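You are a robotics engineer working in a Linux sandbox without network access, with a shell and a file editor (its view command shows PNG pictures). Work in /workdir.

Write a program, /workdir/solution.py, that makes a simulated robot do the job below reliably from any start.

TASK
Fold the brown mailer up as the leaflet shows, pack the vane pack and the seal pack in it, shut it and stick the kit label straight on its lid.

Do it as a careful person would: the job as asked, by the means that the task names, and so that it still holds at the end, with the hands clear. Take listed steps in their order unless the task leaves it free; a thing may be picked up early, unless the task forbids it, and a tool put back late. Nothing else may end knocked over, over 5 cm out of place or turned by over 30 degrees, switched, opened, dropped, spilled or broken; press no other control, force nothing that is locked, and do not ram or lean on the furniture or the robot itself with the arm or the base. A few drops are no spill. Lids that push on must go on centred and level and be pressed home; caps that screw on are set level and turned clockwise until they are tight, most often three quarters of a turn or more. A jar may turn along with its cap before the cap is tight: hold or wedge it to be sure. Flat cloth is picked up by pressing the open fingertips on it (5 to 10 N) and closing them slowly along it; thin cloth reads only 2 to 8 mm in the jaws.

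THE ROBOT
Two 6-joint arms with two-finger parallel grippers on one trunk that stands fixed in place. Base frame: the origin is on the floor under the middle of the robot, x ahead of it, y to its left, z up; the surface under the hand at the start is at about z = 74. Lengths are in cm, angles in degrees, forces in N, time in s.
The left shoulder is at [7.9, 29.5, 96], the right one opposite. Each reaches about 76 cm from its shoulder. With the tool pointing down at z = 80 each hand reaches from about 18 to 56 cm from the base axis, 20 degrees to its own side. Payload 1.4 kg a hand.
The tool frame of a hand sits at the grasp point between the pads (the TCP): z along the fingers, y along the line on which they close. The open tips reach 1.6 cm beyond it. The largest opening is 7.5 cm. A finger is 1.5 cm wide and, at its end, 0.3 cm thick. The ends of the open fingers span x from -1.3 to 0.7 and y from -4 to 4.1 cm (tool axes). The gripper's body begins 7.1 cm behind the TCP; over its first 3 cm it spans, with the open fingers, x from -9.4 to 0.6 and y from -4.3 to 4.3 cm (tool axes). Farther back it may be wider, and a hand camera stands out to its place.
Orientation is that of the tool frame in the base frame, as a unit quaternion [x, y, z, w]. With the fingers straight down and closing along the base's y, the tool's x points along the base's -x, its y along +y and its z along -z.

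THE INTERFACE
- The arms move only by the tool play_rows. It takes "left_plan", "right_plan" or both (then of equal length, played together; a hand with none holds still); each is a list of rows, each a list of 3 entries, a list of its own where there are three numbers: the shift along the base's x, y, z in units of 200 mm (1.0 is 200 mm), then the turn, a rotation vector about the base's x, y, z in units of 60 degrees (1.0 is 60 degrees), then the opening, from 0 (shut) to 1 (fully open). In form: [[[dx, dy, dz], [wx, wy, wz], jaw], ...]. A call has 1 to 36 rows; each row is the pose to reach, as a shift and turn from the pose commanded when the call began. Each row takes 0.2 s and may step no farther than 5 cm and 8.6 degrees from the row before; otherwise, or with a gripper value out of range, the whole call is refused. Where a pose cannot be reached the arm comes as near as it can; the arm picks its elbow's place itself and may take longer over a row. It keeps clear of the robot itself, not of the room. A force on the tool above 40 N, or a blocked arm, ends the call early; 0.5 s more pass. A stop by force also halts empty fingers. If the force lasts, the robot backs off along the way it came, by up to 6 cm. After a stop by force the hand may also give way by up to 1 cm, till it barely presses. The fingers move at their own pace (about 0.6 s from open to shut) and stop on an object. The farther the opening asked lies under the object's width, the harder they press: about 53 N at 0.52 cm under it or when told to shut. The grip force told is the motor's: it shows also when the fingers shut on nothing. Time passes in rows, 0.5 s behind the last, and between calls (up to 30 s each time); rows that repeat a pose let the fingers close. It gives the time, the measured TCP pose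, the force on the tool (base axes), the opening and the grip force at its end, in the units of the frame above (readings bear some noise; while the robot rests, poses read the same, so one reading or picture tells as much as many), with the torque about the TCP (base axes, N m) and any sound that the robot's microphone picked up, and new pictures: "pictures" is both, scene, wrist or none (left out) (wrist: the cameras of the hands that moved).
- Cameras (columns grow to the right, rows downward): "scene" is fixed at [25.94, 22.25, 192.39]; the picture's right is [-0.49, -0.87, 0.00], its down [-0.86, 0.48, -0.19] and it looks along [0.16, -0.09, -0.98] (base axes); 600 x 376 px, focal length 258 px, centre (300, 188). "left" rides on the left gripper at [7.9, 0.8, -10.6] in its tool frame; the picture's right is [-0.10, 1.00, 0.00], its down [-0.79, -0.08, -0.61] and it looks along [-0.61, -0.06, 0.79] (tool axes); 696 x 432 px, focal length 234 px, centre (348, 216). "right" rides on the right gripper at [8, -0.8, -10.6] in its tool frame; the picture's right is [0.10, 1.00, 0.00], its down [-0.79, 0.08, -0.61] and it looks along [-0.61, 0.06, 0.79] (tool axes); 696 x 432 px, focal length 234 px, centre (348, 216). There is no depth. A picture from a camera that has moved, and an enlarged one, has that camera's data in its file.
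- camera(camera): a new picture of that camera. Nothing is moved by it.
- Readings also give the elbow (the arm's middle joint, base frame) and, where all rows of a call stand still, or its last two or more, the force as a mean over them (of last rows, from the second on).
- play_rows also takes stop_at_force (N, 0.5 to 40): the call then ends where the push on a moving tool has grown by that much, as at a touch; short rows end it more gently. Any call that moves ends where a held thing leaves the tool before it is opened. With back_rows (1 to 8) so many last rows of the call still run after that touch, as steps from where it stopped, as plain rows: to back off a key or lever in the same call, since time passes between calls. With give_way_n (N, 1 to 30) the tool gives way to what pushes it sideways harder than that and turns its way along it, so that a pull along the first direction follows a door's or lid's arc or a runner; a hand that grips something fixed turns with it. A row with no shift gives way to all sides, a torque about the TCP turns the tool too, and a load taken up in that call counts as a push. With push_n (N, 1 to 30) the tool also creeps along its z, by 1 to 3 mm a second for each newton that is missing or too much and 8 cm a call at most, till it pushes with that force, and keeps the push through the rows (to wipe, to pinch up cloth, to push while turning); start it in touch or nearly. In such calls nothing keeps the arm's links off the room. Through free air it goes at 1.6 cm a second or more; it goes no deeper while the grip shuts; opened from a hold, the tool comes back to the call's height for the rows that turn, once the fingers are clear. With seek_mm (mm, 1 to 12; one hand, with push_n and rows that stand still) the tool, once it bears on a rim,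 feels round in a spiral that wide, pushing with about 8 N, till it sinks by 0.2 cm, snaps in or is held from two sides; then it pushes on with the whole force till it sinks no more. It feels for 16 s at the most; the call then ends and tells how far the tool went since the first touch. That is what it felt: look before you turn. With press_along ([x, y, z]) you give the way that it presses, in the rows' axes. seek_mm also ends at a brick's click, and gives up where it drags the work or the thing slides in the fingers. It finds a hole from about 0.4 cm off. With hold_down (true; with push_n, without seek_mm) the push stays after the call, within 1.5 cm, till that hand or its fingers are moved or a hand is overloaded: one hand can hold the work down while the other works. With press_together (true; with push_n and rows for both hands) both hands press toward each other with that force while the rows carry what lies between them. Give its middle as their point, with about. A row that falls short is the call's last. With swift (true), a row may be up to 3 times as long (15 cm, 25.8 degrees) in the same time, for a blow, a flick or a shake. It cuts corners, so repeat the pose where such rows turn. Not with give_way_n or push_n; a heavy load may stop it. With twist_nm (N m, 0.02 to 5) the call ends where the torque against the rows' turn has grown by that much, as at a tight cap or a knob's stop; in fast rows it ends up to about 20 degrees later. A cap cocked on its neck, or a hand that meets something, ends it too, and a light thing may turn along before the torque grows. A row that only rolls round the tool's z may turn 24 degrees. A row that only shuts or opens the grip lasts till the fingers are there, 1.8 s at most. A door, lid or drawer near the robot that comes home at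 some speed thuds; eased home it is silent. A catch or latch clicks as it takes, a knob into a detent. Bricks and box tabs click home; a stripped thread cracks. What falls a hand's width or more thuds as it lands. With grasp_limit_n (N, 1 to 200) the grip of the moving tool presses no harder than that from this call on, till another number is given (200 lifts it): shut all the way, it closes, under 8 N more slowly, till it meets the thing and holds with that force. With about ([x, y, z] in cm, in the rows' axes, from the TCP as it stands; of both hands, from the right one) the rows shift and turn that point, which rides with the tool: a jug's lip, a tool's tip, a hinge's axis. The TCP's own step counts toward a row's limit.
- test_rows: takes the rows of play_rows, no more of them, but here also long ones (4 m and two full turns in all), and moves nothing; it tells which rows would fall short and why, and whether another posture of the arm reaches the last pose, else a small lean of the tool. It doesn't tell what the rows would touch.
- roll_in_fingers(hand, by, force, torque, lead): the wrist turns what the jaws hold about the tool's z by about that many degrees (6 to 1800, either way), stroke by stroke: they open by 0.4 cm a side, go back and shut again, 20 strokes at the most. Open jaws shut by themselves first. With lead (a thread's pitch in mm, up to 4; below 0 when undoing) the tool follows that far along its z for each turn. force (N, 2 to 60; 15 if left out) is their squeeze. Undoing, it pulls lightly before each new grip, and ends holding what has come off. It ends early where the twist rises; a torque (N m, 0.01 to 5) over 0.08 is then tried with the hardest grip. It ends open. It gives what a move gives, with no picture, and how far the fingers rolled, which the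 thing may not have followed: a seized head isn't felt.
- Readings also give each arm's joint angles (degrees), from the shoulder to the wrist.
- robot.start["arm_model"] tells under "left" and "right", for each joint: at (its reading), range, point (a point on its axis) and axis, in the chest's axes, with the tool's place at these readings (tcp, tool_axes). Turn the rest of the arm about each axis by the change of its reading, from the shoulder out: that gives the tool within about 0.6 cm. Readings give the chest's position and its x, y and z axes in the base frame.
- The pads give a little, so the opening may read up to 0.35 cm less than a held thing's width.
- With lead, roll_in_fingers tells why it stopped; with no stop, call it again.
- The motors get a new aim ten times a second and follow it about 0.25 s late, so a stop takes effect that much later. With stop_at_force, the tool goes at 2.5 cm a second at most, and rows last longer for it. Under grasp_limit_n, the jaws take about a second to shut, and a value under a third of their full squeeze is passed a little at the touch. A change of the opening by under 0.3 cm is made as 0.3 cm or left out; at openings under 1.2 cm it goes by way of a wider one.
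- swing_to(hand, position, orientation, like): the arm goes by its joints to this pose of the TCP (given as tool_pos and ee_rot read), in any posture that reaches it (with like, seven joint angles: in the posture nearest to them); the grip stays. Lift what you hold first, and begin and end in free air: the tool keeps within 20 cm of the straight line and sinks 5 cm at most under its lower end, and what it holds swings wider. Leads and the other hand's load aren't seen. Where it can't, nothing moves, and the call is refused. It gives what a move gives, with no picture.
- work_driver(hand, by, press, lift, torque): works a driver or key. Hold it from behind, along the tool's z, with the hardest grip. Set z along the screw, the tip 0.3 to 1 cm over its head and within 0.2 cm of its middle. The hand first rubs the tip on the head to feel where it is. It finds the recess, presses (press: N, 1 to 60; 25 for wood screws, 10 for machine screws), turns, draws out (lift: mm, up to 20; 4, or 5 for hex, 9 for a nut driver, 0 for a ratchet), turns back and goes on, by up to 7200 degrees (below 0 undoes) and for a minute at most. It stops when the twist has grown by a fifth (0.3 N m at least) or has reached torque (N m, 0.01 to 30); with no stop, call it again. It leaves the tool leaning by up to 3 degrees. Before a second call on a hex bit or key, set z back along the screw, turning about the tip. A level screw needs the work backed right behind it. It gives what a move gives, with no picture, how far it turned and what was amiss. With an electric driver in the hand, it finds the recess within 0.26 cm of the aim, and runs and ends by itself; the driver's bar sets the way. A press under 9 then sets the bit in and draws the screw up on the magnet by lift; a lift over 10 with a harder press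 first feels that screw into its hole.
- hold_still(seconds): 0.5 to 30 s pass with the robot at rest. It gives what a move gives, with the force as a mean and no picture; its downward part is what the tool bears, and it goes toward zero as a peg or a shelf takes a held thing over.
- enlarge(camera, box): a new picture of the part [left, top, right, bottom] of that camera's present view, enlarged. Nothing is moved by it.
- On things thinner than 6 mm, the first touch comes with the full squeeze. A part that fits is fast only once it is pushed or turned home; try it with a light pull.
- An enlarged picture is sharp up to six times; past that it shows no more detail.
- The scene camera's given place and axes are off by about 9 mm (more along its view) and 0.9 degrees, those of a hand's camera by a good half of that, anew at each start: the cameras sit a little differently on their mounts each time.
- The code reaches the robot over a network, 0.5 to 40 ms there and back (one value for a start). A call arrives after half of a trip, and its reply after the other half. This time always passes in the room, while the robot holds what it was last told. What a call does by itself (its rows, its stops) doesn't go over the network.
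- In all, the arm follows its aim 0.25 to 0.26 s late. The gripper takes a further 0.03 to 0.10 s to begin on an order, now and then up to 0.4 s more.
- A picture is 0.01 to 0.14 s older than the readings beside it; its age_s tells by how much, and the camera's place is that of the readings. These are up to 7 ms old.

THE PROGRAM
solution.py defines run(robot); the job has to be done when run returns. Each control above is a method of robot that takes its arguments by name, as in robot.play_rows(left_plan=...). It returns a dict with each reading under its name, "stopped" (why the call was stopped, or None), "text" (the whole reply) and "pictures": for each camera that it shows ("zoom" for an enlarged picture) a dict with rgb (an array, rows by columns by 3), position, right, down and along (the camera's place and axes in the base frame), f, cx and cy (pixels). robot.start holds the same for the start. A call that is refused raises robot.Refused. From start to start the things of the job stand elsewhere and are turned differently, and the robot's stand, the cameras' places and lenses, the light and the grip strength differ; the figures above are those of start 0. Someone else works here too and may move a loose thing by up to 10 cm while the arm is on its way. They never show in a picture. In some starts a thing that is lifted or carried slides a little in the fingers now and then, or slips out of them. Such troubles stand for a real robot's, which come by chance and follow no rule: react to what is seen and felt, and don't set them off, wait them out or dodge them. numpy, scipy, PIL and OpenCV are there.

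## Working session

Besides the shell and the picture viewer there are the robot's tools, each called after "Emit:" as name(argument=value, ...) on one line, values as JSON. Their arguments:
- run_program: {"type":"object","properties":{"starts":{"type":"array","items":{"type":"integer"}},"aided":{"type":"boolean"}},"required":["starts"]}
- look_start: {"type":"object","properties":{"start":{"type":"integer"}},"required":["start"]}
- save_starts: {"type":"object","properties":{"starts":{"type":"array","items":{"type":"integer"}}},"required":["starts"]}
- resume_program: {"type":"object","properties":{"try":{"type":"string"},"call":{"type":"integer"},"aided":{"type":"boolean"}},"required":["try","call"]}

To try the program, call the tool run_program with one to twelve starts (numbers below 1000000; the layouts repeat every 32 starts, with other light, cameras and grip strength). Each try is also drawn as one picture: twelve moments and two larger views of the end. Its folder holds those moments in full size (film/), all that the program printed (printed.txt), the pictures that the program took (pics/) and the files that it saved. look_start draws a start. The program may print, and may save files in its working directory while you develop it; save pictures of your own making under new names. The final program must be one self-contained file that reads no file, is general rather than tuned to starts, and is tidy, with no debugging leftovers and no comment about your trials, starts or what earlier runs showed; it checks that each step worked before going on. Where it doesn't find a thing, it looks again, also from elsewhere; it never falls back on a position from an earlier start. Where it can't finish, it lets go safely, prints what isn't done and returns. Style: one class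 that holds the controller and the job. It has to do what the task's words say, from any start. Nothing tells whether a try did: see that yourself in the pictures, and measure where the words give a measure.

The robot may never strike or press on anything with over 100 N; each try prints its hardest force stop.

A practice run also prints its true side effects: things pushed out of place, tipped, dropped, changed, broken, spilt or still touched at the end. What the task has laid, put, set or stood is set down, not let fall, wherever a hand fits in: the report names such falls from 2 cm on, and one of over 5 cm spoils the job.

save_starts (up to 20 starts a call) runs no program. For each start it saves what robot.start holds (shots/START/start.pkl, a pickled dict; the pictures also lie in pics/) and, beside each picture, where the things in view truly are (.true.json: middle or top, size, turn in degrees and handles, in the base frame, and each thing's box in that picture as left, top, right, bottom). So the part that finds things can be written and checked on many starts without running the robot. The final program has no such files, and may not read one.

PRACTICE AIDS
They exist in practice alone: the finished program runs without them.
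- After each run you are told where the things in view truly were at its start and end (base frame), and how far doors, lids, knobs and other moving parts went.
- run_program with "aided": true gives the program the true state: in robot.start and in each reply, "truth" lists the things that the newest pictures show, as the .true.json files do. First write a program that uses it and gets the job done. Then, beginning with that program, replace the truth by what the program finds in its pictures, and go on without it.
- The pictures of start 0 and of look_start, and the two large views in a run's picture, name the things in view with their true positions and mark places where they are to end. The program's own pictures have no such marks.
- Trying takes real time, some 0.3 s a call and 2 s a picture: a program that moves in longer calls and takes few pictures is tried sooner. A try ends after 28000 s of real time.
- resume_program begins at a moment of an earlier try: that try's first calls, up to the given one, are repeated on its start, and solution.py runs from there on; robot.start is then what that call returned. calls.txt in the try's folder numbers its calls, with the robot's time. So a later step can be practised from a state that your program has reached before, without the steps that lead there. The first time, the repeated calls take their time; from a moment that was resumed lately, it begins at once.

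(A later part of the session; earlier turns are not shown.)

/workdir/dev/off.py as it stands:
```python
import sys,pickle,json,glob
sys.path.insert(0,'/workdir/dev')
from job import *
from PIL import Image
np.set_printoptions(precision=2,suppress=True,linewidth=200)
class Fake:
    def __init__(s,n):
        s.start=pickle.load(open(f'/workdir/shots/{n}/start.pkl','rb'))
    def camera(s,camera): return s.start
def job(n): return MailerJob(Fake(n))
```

```bash
cd /workdir && cat src/h_shut.py src/i_label.py src/harness.py dev/stages.py mk.py ed.py dev/x21.py o.sh
```

```text
    # ------------------------------------------------------------------ shutting the lid

    def shut_lid(self, hand):
        """Take the lid's front crease between the jaws, lead the flap in behind the front wall, and press the lid home.

        The other hand backs the box; it is the flap's spring against the front wall that keeps the lid shut.
        """
        side, other, rest = -SIDE[hand], OTHER[hand], self.model['flap'][0]
        at = self.plane(-90, 0, side, 30)
        backing = self.box_pose((0, 6.9, 4.6), 90 + 68 * side, (-51 * side, 20))

        def crease(angle):
            return (-6.15, 6.65) + polar(90 - angle, 11.95)

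        def on_flap(angle, bend):
            return crease(angle) + polar(90 - angle - bend, 3.6) + polar(180 - angle - bend, 0.15)

        def on_lid(angle, back=3.6):
            return crease(angle) + polar(-90 - angle, back) + polar(180 - angle, 0.15)

        def bending(angle, bend):
            tip = on_flap(angle, bend)
            return self.astride(at, tip, tip - (5.5, 0), polar(heading((-6.15, 6.65) - tip), 0.17 * max(bend - rest, 0)))

        def wedge(angle, bend=116, push=7):
            return self.astride(at, on_flap(angle, bend), on_lid(angle, np.interp(angle, (10, 35), (2.2, 3.6))),
                                polar(-90 - angle, push) + polar(-angle, self.spring(angle, 17.4) / 11))

        def pressed(angle, force):
            return self.astride(at, on_lid(angle) + polar(0.5 * angle - 45, 7), on_lid(angle), (0, -force))

        def backed(poses, step=0.7):
            outward = self.box_frame()[1][:, 1]
            self.move(step, **{hand: poses, other: [backing._replace(force=-outward * max(pose.force @ outward - 1, 0)) for pose in poses]})

        self.travel(**{hand: self.shifted(bending(0, rest), 3 * UP), other: self.shifted(backing, self.box_frame()[1] @ (0, 2.5, 0))})
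        self.trim(hand, other)
        backed([bending(0, rest)])
        self.note('touch', hand, other)
        backed([bending(12 * share, rest + share * (116 - rest)) for share in np.linspace(0.2, 1, 5)])
        self.note('bent', hand, other)
        backed([wedge(angle) for angle in range(14, 39, 6)])
        self.note('38', hand, other)
        backed([wedge(angle) for angle in range(44, 63, 6)])
        self.note('62', hand, other)
        backed([wedge(68, 114), wedge(73, 110, 5)])
        self.note('73', hand, other)
        backed([pressed(73, 4), pressed(80, 6), pressed(86, 7), pressed(91, 10)])
        self.note('90', hand, other)
        self.move(**{other: self.shifted(backing, self.box_frame()[1] @ (0, 2.5, 0))})
        self.wait(20)
        self.note('90', hand)
        self.withdraw(hand, 8)
        self.note('off', hand)
        self.creased('lid', 89, 3)
        self.creased('flap', 91, 1)

    def crease_flap(self, hand, bend=135, seconds=15, lean=52, aside=45):
        """Pinch the flap from above and turn it far forward while the lid leans back, so that the flap stays bent."""
        at = self.plane(90, 3 * SIDE[hand], SIDE[hand], aside)

        def bent(angle, back, jaw=0.0, radius=3.0):
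            return at((6.15, 6.65) + polar(90 - back, 11.95) + polar(90 - back + angle, radius), back - angle, jaw=jaw, face=0)

        self.grip_front(OTHER[hand], bent(20, 0, 0.8, 7.5))
        self.push(hand, [bent(20, 0, 0.8)] + [bent(20, 0)] * 5, 1.5)
        self.note('pinched', hand)
        self.push(hand, [bent(20 + share * (bend - 20), share * lean) for share in np.linspace(0.1, 1, 10)], 1.2)
        self.wait(seconds)
        self.note('bent', hand)
        rest = 0.54 * bend
        self.push(hand, [bent(bend + share * (rest - bend), lean - share * (lean + 8)) for share in np.linspace(0.2, 1, 5)], 1.2)
        self.note('back', hand)
        self.push(hand, [bent(rest, 0)] + [bent(rest, 0, 0.5)] * 3 + [bent(rest, 0, 0.5, 8)], 2)
        self.note('let go', hand)
        self.release_front(OTHER[hand])
        self.creased('flap', rest)

    def fold_wing(self, hand):
        """Sweep a wing forward with one finger, then pinch it flat to the lid, so that it stays turned in."""
        side = -SIDE[hand]

        def swept(angle, share=1.0, radius=4.3, width=5.5):
            along, normal = (np.r_[polar(way), 0] * (side, -1, 0) for way in (angle, angle - 90))
            lean = share * np.interp(angle, (0, 30, 60, 90, 120), (0, 1.7, 2, 1.2, 0))
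            tip = (8.7 * side, 6.2 - lean + width / 2, 12) + radius * along + 0.5 * normal
            force = share * self.spring(angle, 11) / radius * -normal * (1, angle < 90, 0)
            return self.box_pose(tip, 90 - 90 * side, (60 * side, -4), width / JAW_SPAN, force)

        self.grip_front(OTHER[hand], swept(-25, 0, 8))
        self.push(hand, [swept(-25, 0)] + [swept(angle) for angle in range(0, 31, 15)], 1)
        self.note('30', hand)
        self.push(hand, [swept(angle) for angle in range(45, 61, 15)], 1)
        self.note('60', hand)
        self.push(hand, [swept(angle) for angle in range(75, 106, 15)], 1)
        self.note('105', hand)
        self.push(hand, [swept(120, width=5), swept(135, width=4.3), swept(150, 0.5, width=3.2)], 1)
        self.push(hand, [swept(176, 0, 3.6, 0.6)._replace(jaw=0.0)] * 3)
        self.wait(3)
        self.note('flat', hand)
        self.push(hand, [swept(150, 0, width=3.2), swept(120, 0, width=5), swept(90, 0), swept(60, 0, 6)], 1.5)
        self.release_front(OTHER[hand])
        self.note('wing', hand)
        self.creased(hand + ' wing', 97)

    # ------------------------------------------------------------------ the label

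    def label_pose(self, place, grip, shift, slope, jaw=0.0):
        """The right hand's pose on the loose end of a label that lies at (x, y, yaw).

        `grip` tells how far the fingers point aside of the label's length, and their roll. The pinched end is
        shifted, and turned by the rotation vector `slope`, in the label's axes.
        """
        aside, roll = grip
        axes = turn(z=place[2])
        tip = (*place[:2], TABLE) + axes @ np.add((-3.6, -2.4 * np.sign(aside), 0), shift)
        return self.pose(tip, axes @ turn(*slope) @ turn(z=aside) @ turn(y=90) @ turn(z=roll), jaw)

    def label_pick(self, place, grip, tilt, way):
        """The poses, beside the label and on it, in which the open jaws take it from the feeder."""
        slope = (*polar(grip[0] + 90, tilt), 0)
        return [self.label_pose(place, grip, (*polar(way, -back), LABEL[2] + 0.1), slope, 0.36) for back in (3.2, 0)]

    def plan_label_pick(self):
        """The flattest way in which the right hand can take the label: the arguments for label_pick."""
        place, options = self.things['label'], []
        for aside, roll, tilt in product(range(-90, 91, 15), (-90, 90), range(15, 51, 5)):
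            if aside * np.sign(roll) > 45:
                continue
            for way in (0, 90 * np.sign(aside)):
                poses = self.label_pick(place, (aside, roll), tilt, way)
                balls = [self.balls('right', pose) for pose in poses]
                ease = min(*(self.margin('right', pose) / 4 for pose in poses),
                           *((self.room_at(centres) - radii)[2 * len(FINGER_BALLS):].min() for centres, radii in balls))
                options.append((12 * min(ease, 1.5) + min(ease, 4) - tilt - 0.08 * abs(aside), (aside, roll), tilt, way))
        return max(options)[1:]

    def pick_label(self, plan):
        """Pinch the label's loose end and peel it off the feeder."""
        beside, on = self.label_pick(self.things['label'], *plan)
        self.travel(right=beside)
        self.trim('right')
        self.move(step=1, right=on)
        self.move(dwell=4, right=on._replace(jaw=0.0))
        self.note('pinched', 'right')
        back = np.r_[polar(self.things['label'][2], -1), 0]
        self.move(step=0.8, right=[self.shifted(self.goal['right'], back + height * UP) for height in (3, 9)])

    def label_goal(self):
        """The label's place (x, y, yaw) on the lid."""
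        origin, axes = self.box_frame()
        return np.r_[(origin + axes @ (2, 0.15, 0))[:2], self.model['box'][2] + 90]

    def laid(self, place, grip, slope, lift=0.0, jaw=0.0):
        """The pose that holds the label's end up, so that it slopes down to the lid with its far edge in place."""
        ahead, height = (8.6, LID_TOP + lift) - polar(-slope, 8.55)
        return self.label_pose(place, grip, (ahead, 0, height), (0, 22, 0), jaw)

    def stick_label(self, grip):
        """Lay the held label on the lid, far edge first, and hold it down while the fingers leave it."""
        place = self.label_goal()
        self.travel(7.0, right=self.laid(place, grip, 33, 2))
        self.trim('right')
        self.note('hover', 'right')
        self.move(step=0.5, right=[self.laid(place, grip, 33)])
        self.note('touch', 'right')
        self.move(step=0.5, right=[self.laid(place, grip, slope) for slope in (26, 20, 14, 9)])
        self.note('laid', 'right')
        self.travel(left=self.dab_pose('left', 2, 3, 3))
        self.move(step=0.6, left=[self.dab_pose('left', 2, 3), self.dab_pose('left', 2, 3, force=8)])
        self.note('held', 'right', 'left')
        loose = self.laid(place, grip, 9, 0.6, 0.2)
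        self.move(dwell=3, right=loose)
        self.note('open', 'right')
        for back in (1, 2, 4):
            self.move(step=0.5, right=self.shifted(loose, -back * loose.axes[:, 2]))
            self.note(f'back {back}', 'right')
        self.move(right=self.shifted(self.goal['right'], 5 * UP))
        self.move(step=1, left=self.dab_pose('left', 2, 3, 2))

    def dab_pose(self, hand, x, y, lift=0.0, force=0.0):
        """A fingertip on or over a point of the shut lid."""
        origin, axes = self.box_frame()
        return self.pose(origin + axes @ (x, y, LID_TOP + lift), tool_axes(0, (-5, 25 * SIDE[hand])), force=-force * UP)

    def press_label(self):
        """Press the label on all over, from its far edge to the near one."""
        for y in (4.2, 2.2, 0.2, -1.8, -3.8):
            self.move(step=0.8, left=[self.dab_pose('left', x, y, *press) for x in (2, -0.6, 4.6)
                                      for press in ((1.2, 0), (0, 0), (0, 8), (0, 8), (0, 0), (1.2, 0))])
            self.note(f'dab {y}', 'left')
        self.withdraw('left', 5)

# ---- development harness
import sys,pickle,base64,traceback,time
from PIL import Image
np.set_printoptions(precision=2,suppress=True,linewidth=200)
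class Proxy:
    def __init__(s,r):
        s._r=r; s.start=r.start; s.Refused=r.Refused; s.n=0; s.truth={}; s.log=[]; s.note(r.start)
    def note(s,r):
        for l in r['text'].split('\n'):
            if not l.startswith(('clock','left_','right_','chest','left joints allow','right joints allow','taken','truth','stops so far')) and 'it has an f' not in l and l.strip(): print('   >>',l[:300])
        if r.get('truth'):
            s.seen=[t['name'].replace('brown mailer ','') for t in r['truth']]
            s.truth.update(zip(s.seen,r['truth']))
    def __getattr__(s,k):
        f=getattr(s._r,k)
        def g(**a):
            r=f(**a); s.n+=1; s.note(r); return r
        return g
TN={'front':'front wall','back':'back wall','lid':'lid','flap':'tuck flap'}
for _s in HANDS:
    TN.update({_s+' front ear':_s+' front ear',_s+' back ear':_s+' back ear',_s+' wing':_s+' lid wing',_s+' outer':_s+' outer wall',_s+' top':_s+' wall top',_s+' inner':_s+' inner wall'})
def short(n): return n if ' ' not in n else ''.join(w[0] for w in n.split())
def angles(j,names=None):
    r=j.robot
    if not r.truth: return ''
    t=r.truth['brown mailer']
    return ' '.join(f"{short(n)}={r.truth[TN[n]]['now']:.0f}"+('' if TN[n] in r.seen else '?') for n in (names or TN) if TN[n] in r.truth and (names or abs(r.truth[TN[n]]['now'])>1 and not(j.spread.get(n,9)<.5 and abs(r.truth[TN[n]]['now']-90)<7)))+f" box {t['centre'][:2]} {t['yaw']} tilt {t['tilt']}"
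def show(j,tag='',hands=(),cam='scene',names=None):
    if cam: j.robot.camera(camera=cam)
    print(f"{j.readings['clock']:.0f} #{j.robot.n} {tag}",angles(j,names),*[f"{h[0]} {j.in_box(j.fingertip(h))} want {j.in_box(j.goal[h].point+1.6*j.goal[h].axes[:,2])} F {np.array(j.readings[h+'_contact_force'])@j.box_frame()[1]} w {j.opening(h)}" for h in hands])
def overlay(j,pic,name):
    o=pic['rgb'].copy()
    for c in j.faces()[1::2]:
        rim=np.concatenate([np.linspace(a,b,8) for a,b in zip(c,np.roll(c,-1,0))]); u,d=j.project(pic,rim)
        if (d>1).sum()>1: cv2.polylines(o,[np.round((u[d>1]-.5)*8).astype(np.int32)],True,(255,0,0),1,cv2.LINE_AA,3)
    Image.fromarray(o).save(name)
def checkpoint(j,name):
    j.readings=j.robot.hold_still(seconds=0.5)
    st={k:v for k,v in j.__dict__.items() if k not in('robot','readings','edges','room','surface') and not callable(v)}
    for k in('goal',): st[k]={h:tuple(p) for h,p in st[k].items()}
    pickle.dump((st,j.robot.n,j.robot.truth),open(f'ck_{name}.pkl','wb')); print(f'CHECKPOINT {name} call {j.robot.n} clock {j.readings["clock"]}')
def run(robot):
    sys.stdout=open('out.txt','w',buffering=1); t0=time.time()
    p=Proxy(robot); j=MailerJob(p); j.note=lambda t,*h,**k: j.rehearsal is None and show(j,t,h,**k)
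    if STATE:
        st,p.n,tr=pickle.loads(base64.b64decode(STATE)); p.truth=tr|p.truth; p.seen=[]; j.__dict__.update(st); j.goal={h:Pose(*v) for h,v in j.goal.items()}; j.map_room()
    try: experiment(j)
    except Exception: e=sys.exc_info(); print('EXC',repr(e[1])[:200],[(f.name,f.lineno) for f in traceback.extract_tb(e[2])][1:])
    print('real',round(time.time()-t0),'cpu',round(time.process_time()))
def draw_balls(j,name,pic,hands=HANDS):
    o=cv2.resize(pic['rgb'],None,fx=1.5,fy=1.5,interpolation=cv2.INTER_CUBIC)
    for h in hands:
        c,r=j.balls(h,Pose(*j.true_pose(h,*j.read_pose(h)),j.opening(h)/7.5,None)); u,d=j.project(pic,c)
        for a,b,e in zip(u,d,r):
            if b>3: cv2.circle(o,(int(a[0]*1.5),int(a[1]*1.5)),int(1.5*e*pic['f']/b),(255,0,0),1,cv2.LINE_AA)
    Image.fromarray(o).save(name)
def view_pose(j,hand,eye,target):
    eye,target=(j.box_frame()[0]+j.box_frame()[1]@v for v in(eye,target))
    al=(target-eye)/np.linalg.norm(target-eye); s=SIDE[hand]
    C=np.column_stack([(-.1*s,1,0),(-.79,-.08*s,-.61),(-.61,-.06*s,.79)]); u,_,v=np.linalg.svd(C); C=u@v
    r=np.cross(al,UP+(1e-3,0,0)); r/=np.linalg.norm(r); card=KDTree(j.card_points()); o=[]
    for a in range(0,360,15):
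        R=turn(*a*al)@np.column_stack([r,np.cross(al,r),al])@C.T
        p=Pose(eye-R@(7.9,.8*s,-10.6),R,1.0,np.zeros(3)); c,rr=j.balls(hand,p)
        o.append((min(j.ease(hand,p,card),(c[:,2]-rr).min()-TABLE,j.gap((c,rr),j.balls(OTHER[hand],j.goal[OTHER[hand]]))-4,5)-.002*abs(wrap(a)),a,p))
    e,a,p=max(o,key=lambda t:t[0]); print('view ease',round(e,1),'spin',a); return p
def stages(j):
    A=(41,0,-90)
    def sur(): j.survey(); j.clear_packs()
    def back():
        j.pry('right','front',-2.6,13.5); j.raise_lid(); j.raise_back_wall(); j.park(); j.look()
    def front(): j.raise_front_wall(); j.park(); j.look()
    def side(h):
        def f(): j.arrange(lambda:j.fold_side(h),A); j.fold_side(h); j.park(); j.look()
        return f
    def packs():
        for n,x in (('vane pack',3.6),('seal pack',-3)):
            j.pack(n,x); j.park('left'); j.look(); t=j.robot.truth[n]; print(n,j.in_box(np.array(t['centre'])),t['yaw'],t.get('tilt'))
    def fold(h,n):
        j.arrange(lambda:j.fold_wing(h),A); j.fold_wing(h); j.park(); j.look()
    def creased(): j.arrange(lambda:j.crease_flap('right'),(43,5,-90)); j.crease_flap('right',118,5); j.park(); j.look()
    def wings():
        for h in HANDS: fold(h,h+' wing')
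    def shut(): j.arrange(lambda:j.shut_lid('left'),A); j.shut_lid('left'); j.park()
    return dict(survey=sur,C=lambda:j.arrange(lambda:(j.raise_lid(),j.raise_back_wall()),(37,0,0)),back=back,
        A=lambda:j.arrange(j.raise_front_wall,A),front=front,left=side('left'),right=side('right'),packed=packs,creased=creased,wings=wings,shut=shut)
def chain(j,last):
    S=stages(j); N=list(S)
    for n in N[N.index(j.stage)+1 if hasattr(j,'stage') else 0:N.index(last)+1]:
        S[n](); j.stage=n; j.note('== '+n); print('model',j.model['box'],{short(k):round(float(j.model[k][0])) for k,v in j.spread.items() if v>1}); checkpoint(j,n)
import sys,glob,base64,pickle
s=''.join(open(f).read() for f in sorted(glob.glob('src/[a-y]_*.py')))
open('dev/job.py','w').write(s)
if len(sys.argv)==1: s+=open('src/z_run.py').read()
else:
    st=''
    if len(sys.argv)>2:
        f=glob.glob(f'runs/{int(sys.argv[2]):03d}_*/ck_{sys.argv[3]}.pkl')[0]; b=open(f,'rb').read(); st=base64.b64encode(b).decode(); print('resume',f.split('/')[1],'call',pickle.loads(b)[1])
    s+=open('src/harness.py').read()+open('dev/stages.py').read()+f'STATE={st!r}\n'+open('dev/'+sys.argv[1]+'.py').read()
compile(s,'s','exec'); open('solution.py','w').write(s)
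import glob
def rep(old,new):
    fs=[f for f in glob.glob('/workdir/src/*.py') if old in open(f).read()]
    assert len(fs)==1 and open(fs[0]).read().count(old)==1,(old[:60],fs)
    s=open(fs[0]).read(); open(fs[0],'w').write(s.replace(old,new))
def put(text):
    """replace (or append to file given by last use) methods by name"""
    import re
    for m in re.finditer(r'(?ms)^((?:    @staticmethod\n)?    def (\w+)\(.*?)(?=^    @staticmethod|^    def |\Z)',text):
        body,name=m.group(1).rstrip()+'\n',m.group(2)
        for f in sorted(glob.glob('/workdir/src/[a-y]_*.py')):
            s=open(f).read(); k=re.search(r'(?ms)^(?:    @staticmethod\n)?    def '+name+r'\(.*?\n(?=\n    @staticmethod|\n    def |\n+    # ---|\n*\Z)',s)
            if k: open(f,'w').write(s[:k.start()]+body+s[k.end():]); break
        else:
            f=put.file; s=open(f).read().rstrip()+'\n\n'+body; open(f,'w').write(s); print('added',name,'to',f)
put.file='/workdir/src/g_fold.py'
def drop(*names):
    import re
    for name in names:
        for f in sorted(glob.glob('/workdir/src/[a-y]_*.py')):
            s=open(f).read(); k=re.search(r'(?ms)^(?:    @staticmethod\n)?    def '+name+r'\(.*?\n(?=\n    @staticmethod|\n    def |\n+    # ---|\n*\Z)',s)
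            if k: open(f,'w').write(s[:k.start()].rstrip('\n')+'\n'+s[k.end():]); break
        else: print('no',name)
def lab(j,tag,*hands,**k):
    if j.rehearsal is not None: return
    c=j.box_frame()[0]+(0,0,7); p=j.picture('scene',c,26); t=j.robot.truth['kit label']; b=j.robot.truth['brown mailer']; j.k=getattr(j,'k',0)+1
    Image.fromarray(p['rgb']).save(f's{j.k:02d}.png')
    rel=(np.array(t['centre'])-(*b['centre'][:2],74))@turn(z=b['yaw'])
    print(j.k,tag,'label',rel,wrap(t['yaw']-b['yaw']),t['tilt'],t['foot_top_z'],'box',b['centre'][:2],b['yaw'],*[f"{h[0]} {j.in_box(j.fingertip(h))} want {j.in_box(j.tip_of(j.goal[h]))} w {j.opening(h)}" for h in hands])
def experiment(j):
    j.look(); print(j.model['box'])
    plan=((45,90),20,0); g=plan[0]
    j.arrange(lambda:j.stick_label(g),(43,9,72-g[0]-90)); j.park(); j.look(); j.note('arranged'); print(j.model['box']); checkpoint(j,'arranged')
    j.note=lambda *a,**k:lab(j,*a,**k)
    j.pick_label(plan); j.note('picked','right'); checkpoint(j,'picked')
    j.stick_label(g); j.park('right'); j.note('stuck'); j.press_label(); j.park(); j.note('end')
#!/bin/bash
# usage: o.sh [width] [tail lines] [names to drop]; prints the newest run's out.txt
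f=$(ls -d runs/*/ | tail -1); echo $f; sed -E "s/ (${3:-zzz})=[-0-9?]+//g; s/ tilt 0//; s/  +/ /g; s/\[ /[/g; s/; the commanded pose is now the measured one//" $f/out.txt | cut -c1-${1:-200} | tail -${2:-45}
```

```bash
cd /workdir && ls runs | tail -20; ls runs/096*; cat dev/chk.py; grep -il "someone\|moved by\|nudg" -r runs --include=*.txt | head; ls dev
```

```text
077_start5
078_start5
079_start5
080_start5
081_start5
082_start5
083_start5
084_start5
085_start5
086_start5
087_start5
088_start5
089_start5
090_start5
091_start5
092_start5
093_start5
094_start5
095_start5
096_start5
calls.txt
ck_arranged.pkl
ck_picked.pkl
film
film.png
out.txt
pics
printed.txt
s01.png
s02.png
s03.png
s04.png
s05.png
s06.png
s07.png
s08.png
s09.png
s10.png
s11.png
s12.png
s13.png
s14.png
s15.png
s16.png
s17.png
solution.py
import sys,pickle,glob; sys.path.insert(0,'/workdir/dev')
from off import *
from job import *
np.set_printoptions(precision=2,suppress=True,linewidth=200)
def load(run,name,start=5):
    j=job(start); st=pickle.load(open(glob.glob(f'/workdir/runs/{run:03d}_*/ck_{name}.pkl')[0],'rb'))[0]
    j.__dict__.update(st); j.goal={h:Pose(*v) for h,v in j.goal.items()}; j.map_room(); j.note=lambda *a,**k:None
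    return j
def setup(j,box=None,**ang):
    if box is not None: j.model['box']=np.array(box,float)
    for k,v in ang.items():
        for n in PANELS:
            if n==k.replace('_',' ') or n.endswith(' '+k.replace('_',' ')): j.model[n]=np.array([float(v)])
def dense(j,names):
    pts=[];fr=j.panel_frames()
    for i,(n,p) in enumerate(PANELS.items()):
        if n in names:
            o=np.array(p.outline,np.float32); g=np.stack(np.meshgrid(np.arange(-24,24,.5),np.arange(-14,31,.5)),-1).reshape(-1,2)
            g=[(x,y,.15) for x,y in g if cv2.pointPolygonTest(o,(float(x),float(y)),False)>=0]
            pts.append(np.array(g)@fr[0][i].T+fr[1][i])
    return np.concatenate(pts)
def check(j,f,obst=(),verbose=True):
    seq=j.rehearse(f); cur={}; out=[]
    P=dense(j,obst) if obst else None
    for h,p in seq:
        cur[h]=Pose(*j.forward(h,j.posture(h,p)+j.model[h][:6])[:2],p.jaw,p.force); g=j.gap(*[j.balls(k,cur[k]) for k in HANDS]) if len(cur)==2 else 99
        c,r=j.balls(h,p); o=j.gap((c,r),(P,np.zeros(len(P)))) if obst else 99
        out.append((j.margin(h,p),g,(j.room_at(c)-r).min(),o,(c[6:,2]-r[6:]).min()-TABLE))
        if verbose: print(h[0],j.in_box(j.tip_of(p)),'margin gap room card table',np.array(out[-1]),j.posture(h,p).round())
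    return np.min(out,0)
BN=['f1','f2','f3','g1','g2','g3','body','fin','cam','mount','wrist','motor','fa1','fa2','fa3']
def worst(j,f,obst=()):
    seq=j.rehearse(f); cur={}; W={}
    P=dense(j,obst) if obst else None
    def put(k,v,h,p,b=''):
        if k not in W or v<W[k][0]: W[k]=(v,f"{h[0]}{j.in_box(j.tip_of(p)).round().astype(int)}{b}")
    for h,p in seq:
        cur[h]=Pose(*j.forward(h,j.posture(h,p)+j.model[h][:6])[:2],p.jaw,p.force)
        if len(cur)==2:
            A,B=[j.balls(k,cur[k]) for k in HANDS]; G=np.linalg.norm(A[0][:,None]-B[0],axis=2)-A[1][:,None]-B[1]; i,k=np.unravel_index(G.argmin(),G.shape); put('gap',G.min(),h,p,BN[i]+'/'+BN[k])
        c,r=j.balls(h,p); put('margin',j.margin(h,p),h,p); v=j.room_at(c)-r; put('room',v.min(),h,p,BN[v.argmin()])
        if obst: v=KDTree(P).query(c)[0]-r; put('card_'+h[0],v.min(),h,p,BN[v.argmin()])
        v=c[6:,2]-r[6:]-TABLE; put('table',v.min(),h,p,BN[6+v.argmin()])
    return ' | '.join(f'{k} {v:.1f} {s}' for k,(v,s) in W.items())
def hand_pts(jaw=0):
    P=[]
    for d in np.arange(0,8.8,.7):
        for x in np.arange(0.7,-0.76-0.95*d,-.7):
            for s in(-1,1): P.append((x,s*(jaw*3.75+.3+.21*d),1.6-d))
    for d in (8.7,10.2,11.7):
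        for x in np.linspace(-9.4,.6,11):
            for y in np.linspace(-4.6,4.6,9): P.append((x,y,1.6-d))
    for d in (13,15,17):
        for x in np.linspace(-8,-.8,6):
            for y in (-3.5,0,3.5): P.append((x,y,1.6-d))
    return np.array(P)
HP=hand_pts()
def clear(j,h,p,tree):
    c,r=j.balls(h,p); Q=p.point+(HP if p.jaw==0 else hand_pts(p.jaw))@p.axes.T
    return min(tree.query(Q)[0].min(),(tree.query(c[8:])[0]-r[8:]).min()), min(Q[Q.shape[0]//3:,2].min()-TABLE,(c[8:,2]-r[8:]).min()-TABLE)
base.py
calib.py
calib2.py
calib3.py
chk.py
e1.py
e2.py
e3.py
e4.py
e5.py
e6.py
e7.py
fitsph.py
job.py
lay.py
off.py
rect0.png
stages.py
t1.py
t2.py
t3.py
t4.py
t5.py
t6.py
t7.py
util.py
wrap.py
x1.py
x10.py
x11.py
x12.py
x13.py
x14.py
x15.py
x16.py
x17.py
x18.py
x19.py
x2.py
x20.py
x21.py
x3.py
x4.py
x5.py
x6.py
x7.py
x8.py
x9.py
```

```bash
cd /workdir && for d in runs/*/; do echo "$(basename $d) $(stat -c %y $d/solution.py | cut -c12-19) $(stat -c %y $d/calls.txt | cut -c12-19) $(tail -1 $d/out.txt 2>/dev/null | cut -c1-40)"; done | awk '{printf "%s | ", $0; if (NR%2==0) print ""}' | cut -c1-160
```

```text
002_start4 06:05:51 00:00:00  | 003_start5 06:09:16 00:00:00  | 
004_start4 06:10:30 00:00:00   19.1  l p [ 54.58  14.4  100.83] e [-0 | 005_start5 06:12:21 00:00:00 bw=0 fw=0 lbe=0 lfe=0 low=0 lwt=-0 rbe=0 | 
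006_start5 06:14:07 00:00:00 bw=0 fw=0 lbe=0 lfe=0 liw=-0 low=0 lwt=- | 007_start5 06:15:50 00:00:00 bw=-0 fw=0 lbe=0 lfe=0 low=0 lwt=-0 rbe= | 
008_start5 06:17:09 00:00:00 bw=0 fw=0 lbe=0 lfe=0 liw=-0 low=0 lwt=- | 009_start5 06:19:19 00:00:00     bw=0 fw=0 lbe=0 lfe=0 low=0 lwt=-0 r | 
010_start5 06:21:56 00:00:00   fw 0.0 -0.0 [39.3, -2.3, 74.1] 0 | 011_start5 06:23:18 00:00:00   fw -0.0 -0.0 [38.9, -1.4, 74.1] 0 | 
012_start5 06:24:24 00:00:00   fw -0.0 -0.0 [38.9, -1.4, 74.1] 0 | 013_start9 06:25:31 00:00:00   fw 0.8 -0.0 [45.4, 6.8, 74.1] 0 | 
014_start9 06:26:36 00:00:00   fw -0.0 [45.4, 6.8, 74.1] 0 | 015_start9 06:28:17 00:00:00   fw -0.0 [45.6, 6.5, 74.2] 0 | 
016_start9 06:30:22 00:00:00   fw -0.0 -0.0 [45.6, 6.6, 74.1] 0 | 017_start9 06:32:37 00:00:00   fw 0.0 0.0 [45.8, 6.1, 74.1] 0 [-2.    | 
018_start5 06:35:07 00:00:00  | 019_start5 06:39:59 00:00:00      [0.0, 0.8, 0.9] [38.9, -1.4, 74.1]  | 
020_start5 06:42:13 00:00:00  [22.96 0.09 -0.01] [22.95 0.11 -0.01] [ | 021_start5 06:55:27 00:00:00 26 wedge [22.96  0.42  0.14] [ 0.3 -6.4  | 
022_start5 06:56:53 00:00:00 86 20s [16.21  0.1   0.67] [-1.3  0.5  1 | 023_start5 06:59:36 00:00:00    >> stops so far: 8, the hardest at 40 | 
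024_start5 07:02:39 00:00:00 181    rel [22.95  0.09  1.95] [-3.4  3. | 025_start9 07:17:43 00:00:00 real 6 cpu 1 | 
026_start9 07:20:13 00:00:00 real 59 cpu 3 | 027_start5 07:22:08 00:00:00 real 48 cpu 1 | 
027_start9 07:22:09 00:00:00 real 49 cpu 1 | 028_start5 07:35:27 00:00:00 real 137 cpu 5 | 
029_start12 07:41:43 00:00:00 real 96 cpu 14 | 029_start5 07:41:44 00:00:00 real 228 cpu 36 | 
030_start5 07:46:19 00:00:00 real 163 cpu 18 | 031_start5 08:07:26 00:00:00 real 28 cpu 2 | 
032_start5 08:15:05 00:00:00 real 29 cpu 5 | 033_start5 08:16:38 00:00:00 real 6 cpu 1 | 
034_start5 08:17:24 00:00:00 real 80 cpu 9 | 035_start5 08:20:37 00:00:00 real 116 cpu 11 | 
036_start5 08:24:16 00:00:00 real 17 cpu 1 | 037_start5 08:26:01 00:00:00 real 117 cpu 2 | 
038_start5 08:28:40 00:00:00 real 17 cpu 1 | 039_start5 08:30:54 00:00:00 real 61 cpu 1 | 
040_start5 08:32:50 00:00:00 real 82 cpu 1 | 041_start5 08:36:52 00:00:00 real 49 cpu 1 | 
042_start5 08:39:36 00:00:00 real 120 cpu 1 | 043_start5 08:43:14 00:00:00 real 52 cpu 1 | 
044_start5 08:46:37 00:00:00 real 89 cpu 4 | 045_start5 08:50:11 00:00:00 real 71 cpu 6 | 
046_start5 08:52:41 00:00:00 real 85 cpu 6 | 047_start5 08:56:03 00:00:00 real 10 cpu 2 | 
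048_start5 08:57:30 00:00:00 real 23 cpu 2 | 049_start5 08:59:06 00:00:00 real 115 cpu 3 | 
050_start5 09:02:03 00:00:00 real 39 cpu 2 | 051_start5 09:03:33 00:00:00 real 13 cpu 3 | 
052_start5 09:07:47 00:00:00 real 14 cpu 2 | 053_start5 09:09:00 00:00:00 real 62 cpu 2 | 
054_start5 09:10:54 00:00:00 real 30 cpu 2 | 055_start5 09:12:16 00:00:00 real 12 cpu 2 | 
056_start5 09:14:04 00:00:00 real 22 cpu 1 | 057_start5 09:15:39 00:00:00 real 7 cpu 1 | 
058_start5 09:16:37 00:00:00 real 57 cpu 1 | 059_start5 09:18:39 00:00:00 real 36 cpu 1 | 
060_start5 09:20:13 00:00:00 real 6 cpu 1 | 061_start5 09:21:07 00:00:00 real 35 cpu 1 | 
062_start5 09:23:59 00:00:00 real 27 cpu 1 | 063_start5 09:25:20 00:00:00 real 69 cpu 1 | 
064_start5 09:27:57 00:00:00 real 98 cpu 2 | 065_start5 09:31:03 00:00:00 real 205 cpu 3 | 
066_start5 09:35:49 00:00:00 real 125 cpu 3 | 067_start5 09:42:00 00:00:00 real 113 cpu 2 | 
068_start5 09:47:44 00:00:00 real 50 cpu 2 | 069_start5 09:49:35 00:00:00 real 137 cpu 2 | 
070_start5 09:52:54 00:00:00 real 79 cpu 5 | 071_start5 10:04:51 00:00:00 real 2 cpu 2 | 
072_start5 10:06:53 00:00:00 real 135 cpu 7 | 073_start5 10:10:40 00:00:00 real 92 cpu 2 | 
074_start5 10:15:02 00:00:00 real 92 cpu 2 | 075_start5 10:20:37 00:00:00 real 178 cpu 4 | 
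076_start5 10:27:11 00:00:00 real 176 cpu 5 | 077_start5 10:31:47 00:00:00 real 82 cpu 2 | 
078_start5 10:36:15 00:00:00 real 54 cpu 2 | 079_start5 10:39:03 00:00:00 real 62 cpu 2 | 
080_start5 10:41:36 00:00:00 real 70 cpu 2 | 081_start5 10:44:25 00:00:00 real 76 cpu 1 | 
082_start5 10:47:34 00:00:00 real 430 cpu 10 | 083_start5 10:56:14 00:00:00 real 252 cpu 6 | 
084_start5 11:11:07 00:00:00 real 210 cpu 10 | 085_start5 11:24:37 00:00:00 real 235 cpu 18 | 
086_start5 11:30:49 00:00:00 real 602 cpu 15 | 087_start5 11:45:51 00:00:00 real 420 cpu 14 | 
088_start5 11:59:44 00:00:00 real 366 cpu 28 | 089_start5 12:18:54 00:00:00 real 77 cpu 3 | 
090_start5 12:23:38 00:00:00 real 240 cpu 6 | 091_start5 12:28:27 00:00:00 real 223 cpu 5 | 
092_start5 12:39:37 00:00:00 real 234 cpu 6 | 093_start5 12:47:04 00:00:00 real 188 cpu 8 | 
094_start5 12:52:31 00:00:00 real 10 cpu 2 | 095_start5 12:56:23 00:00:00 real 58 cpu 4 | 
096_start5 13:05:38 00:00:00 real 133 cpu 8 | 
```

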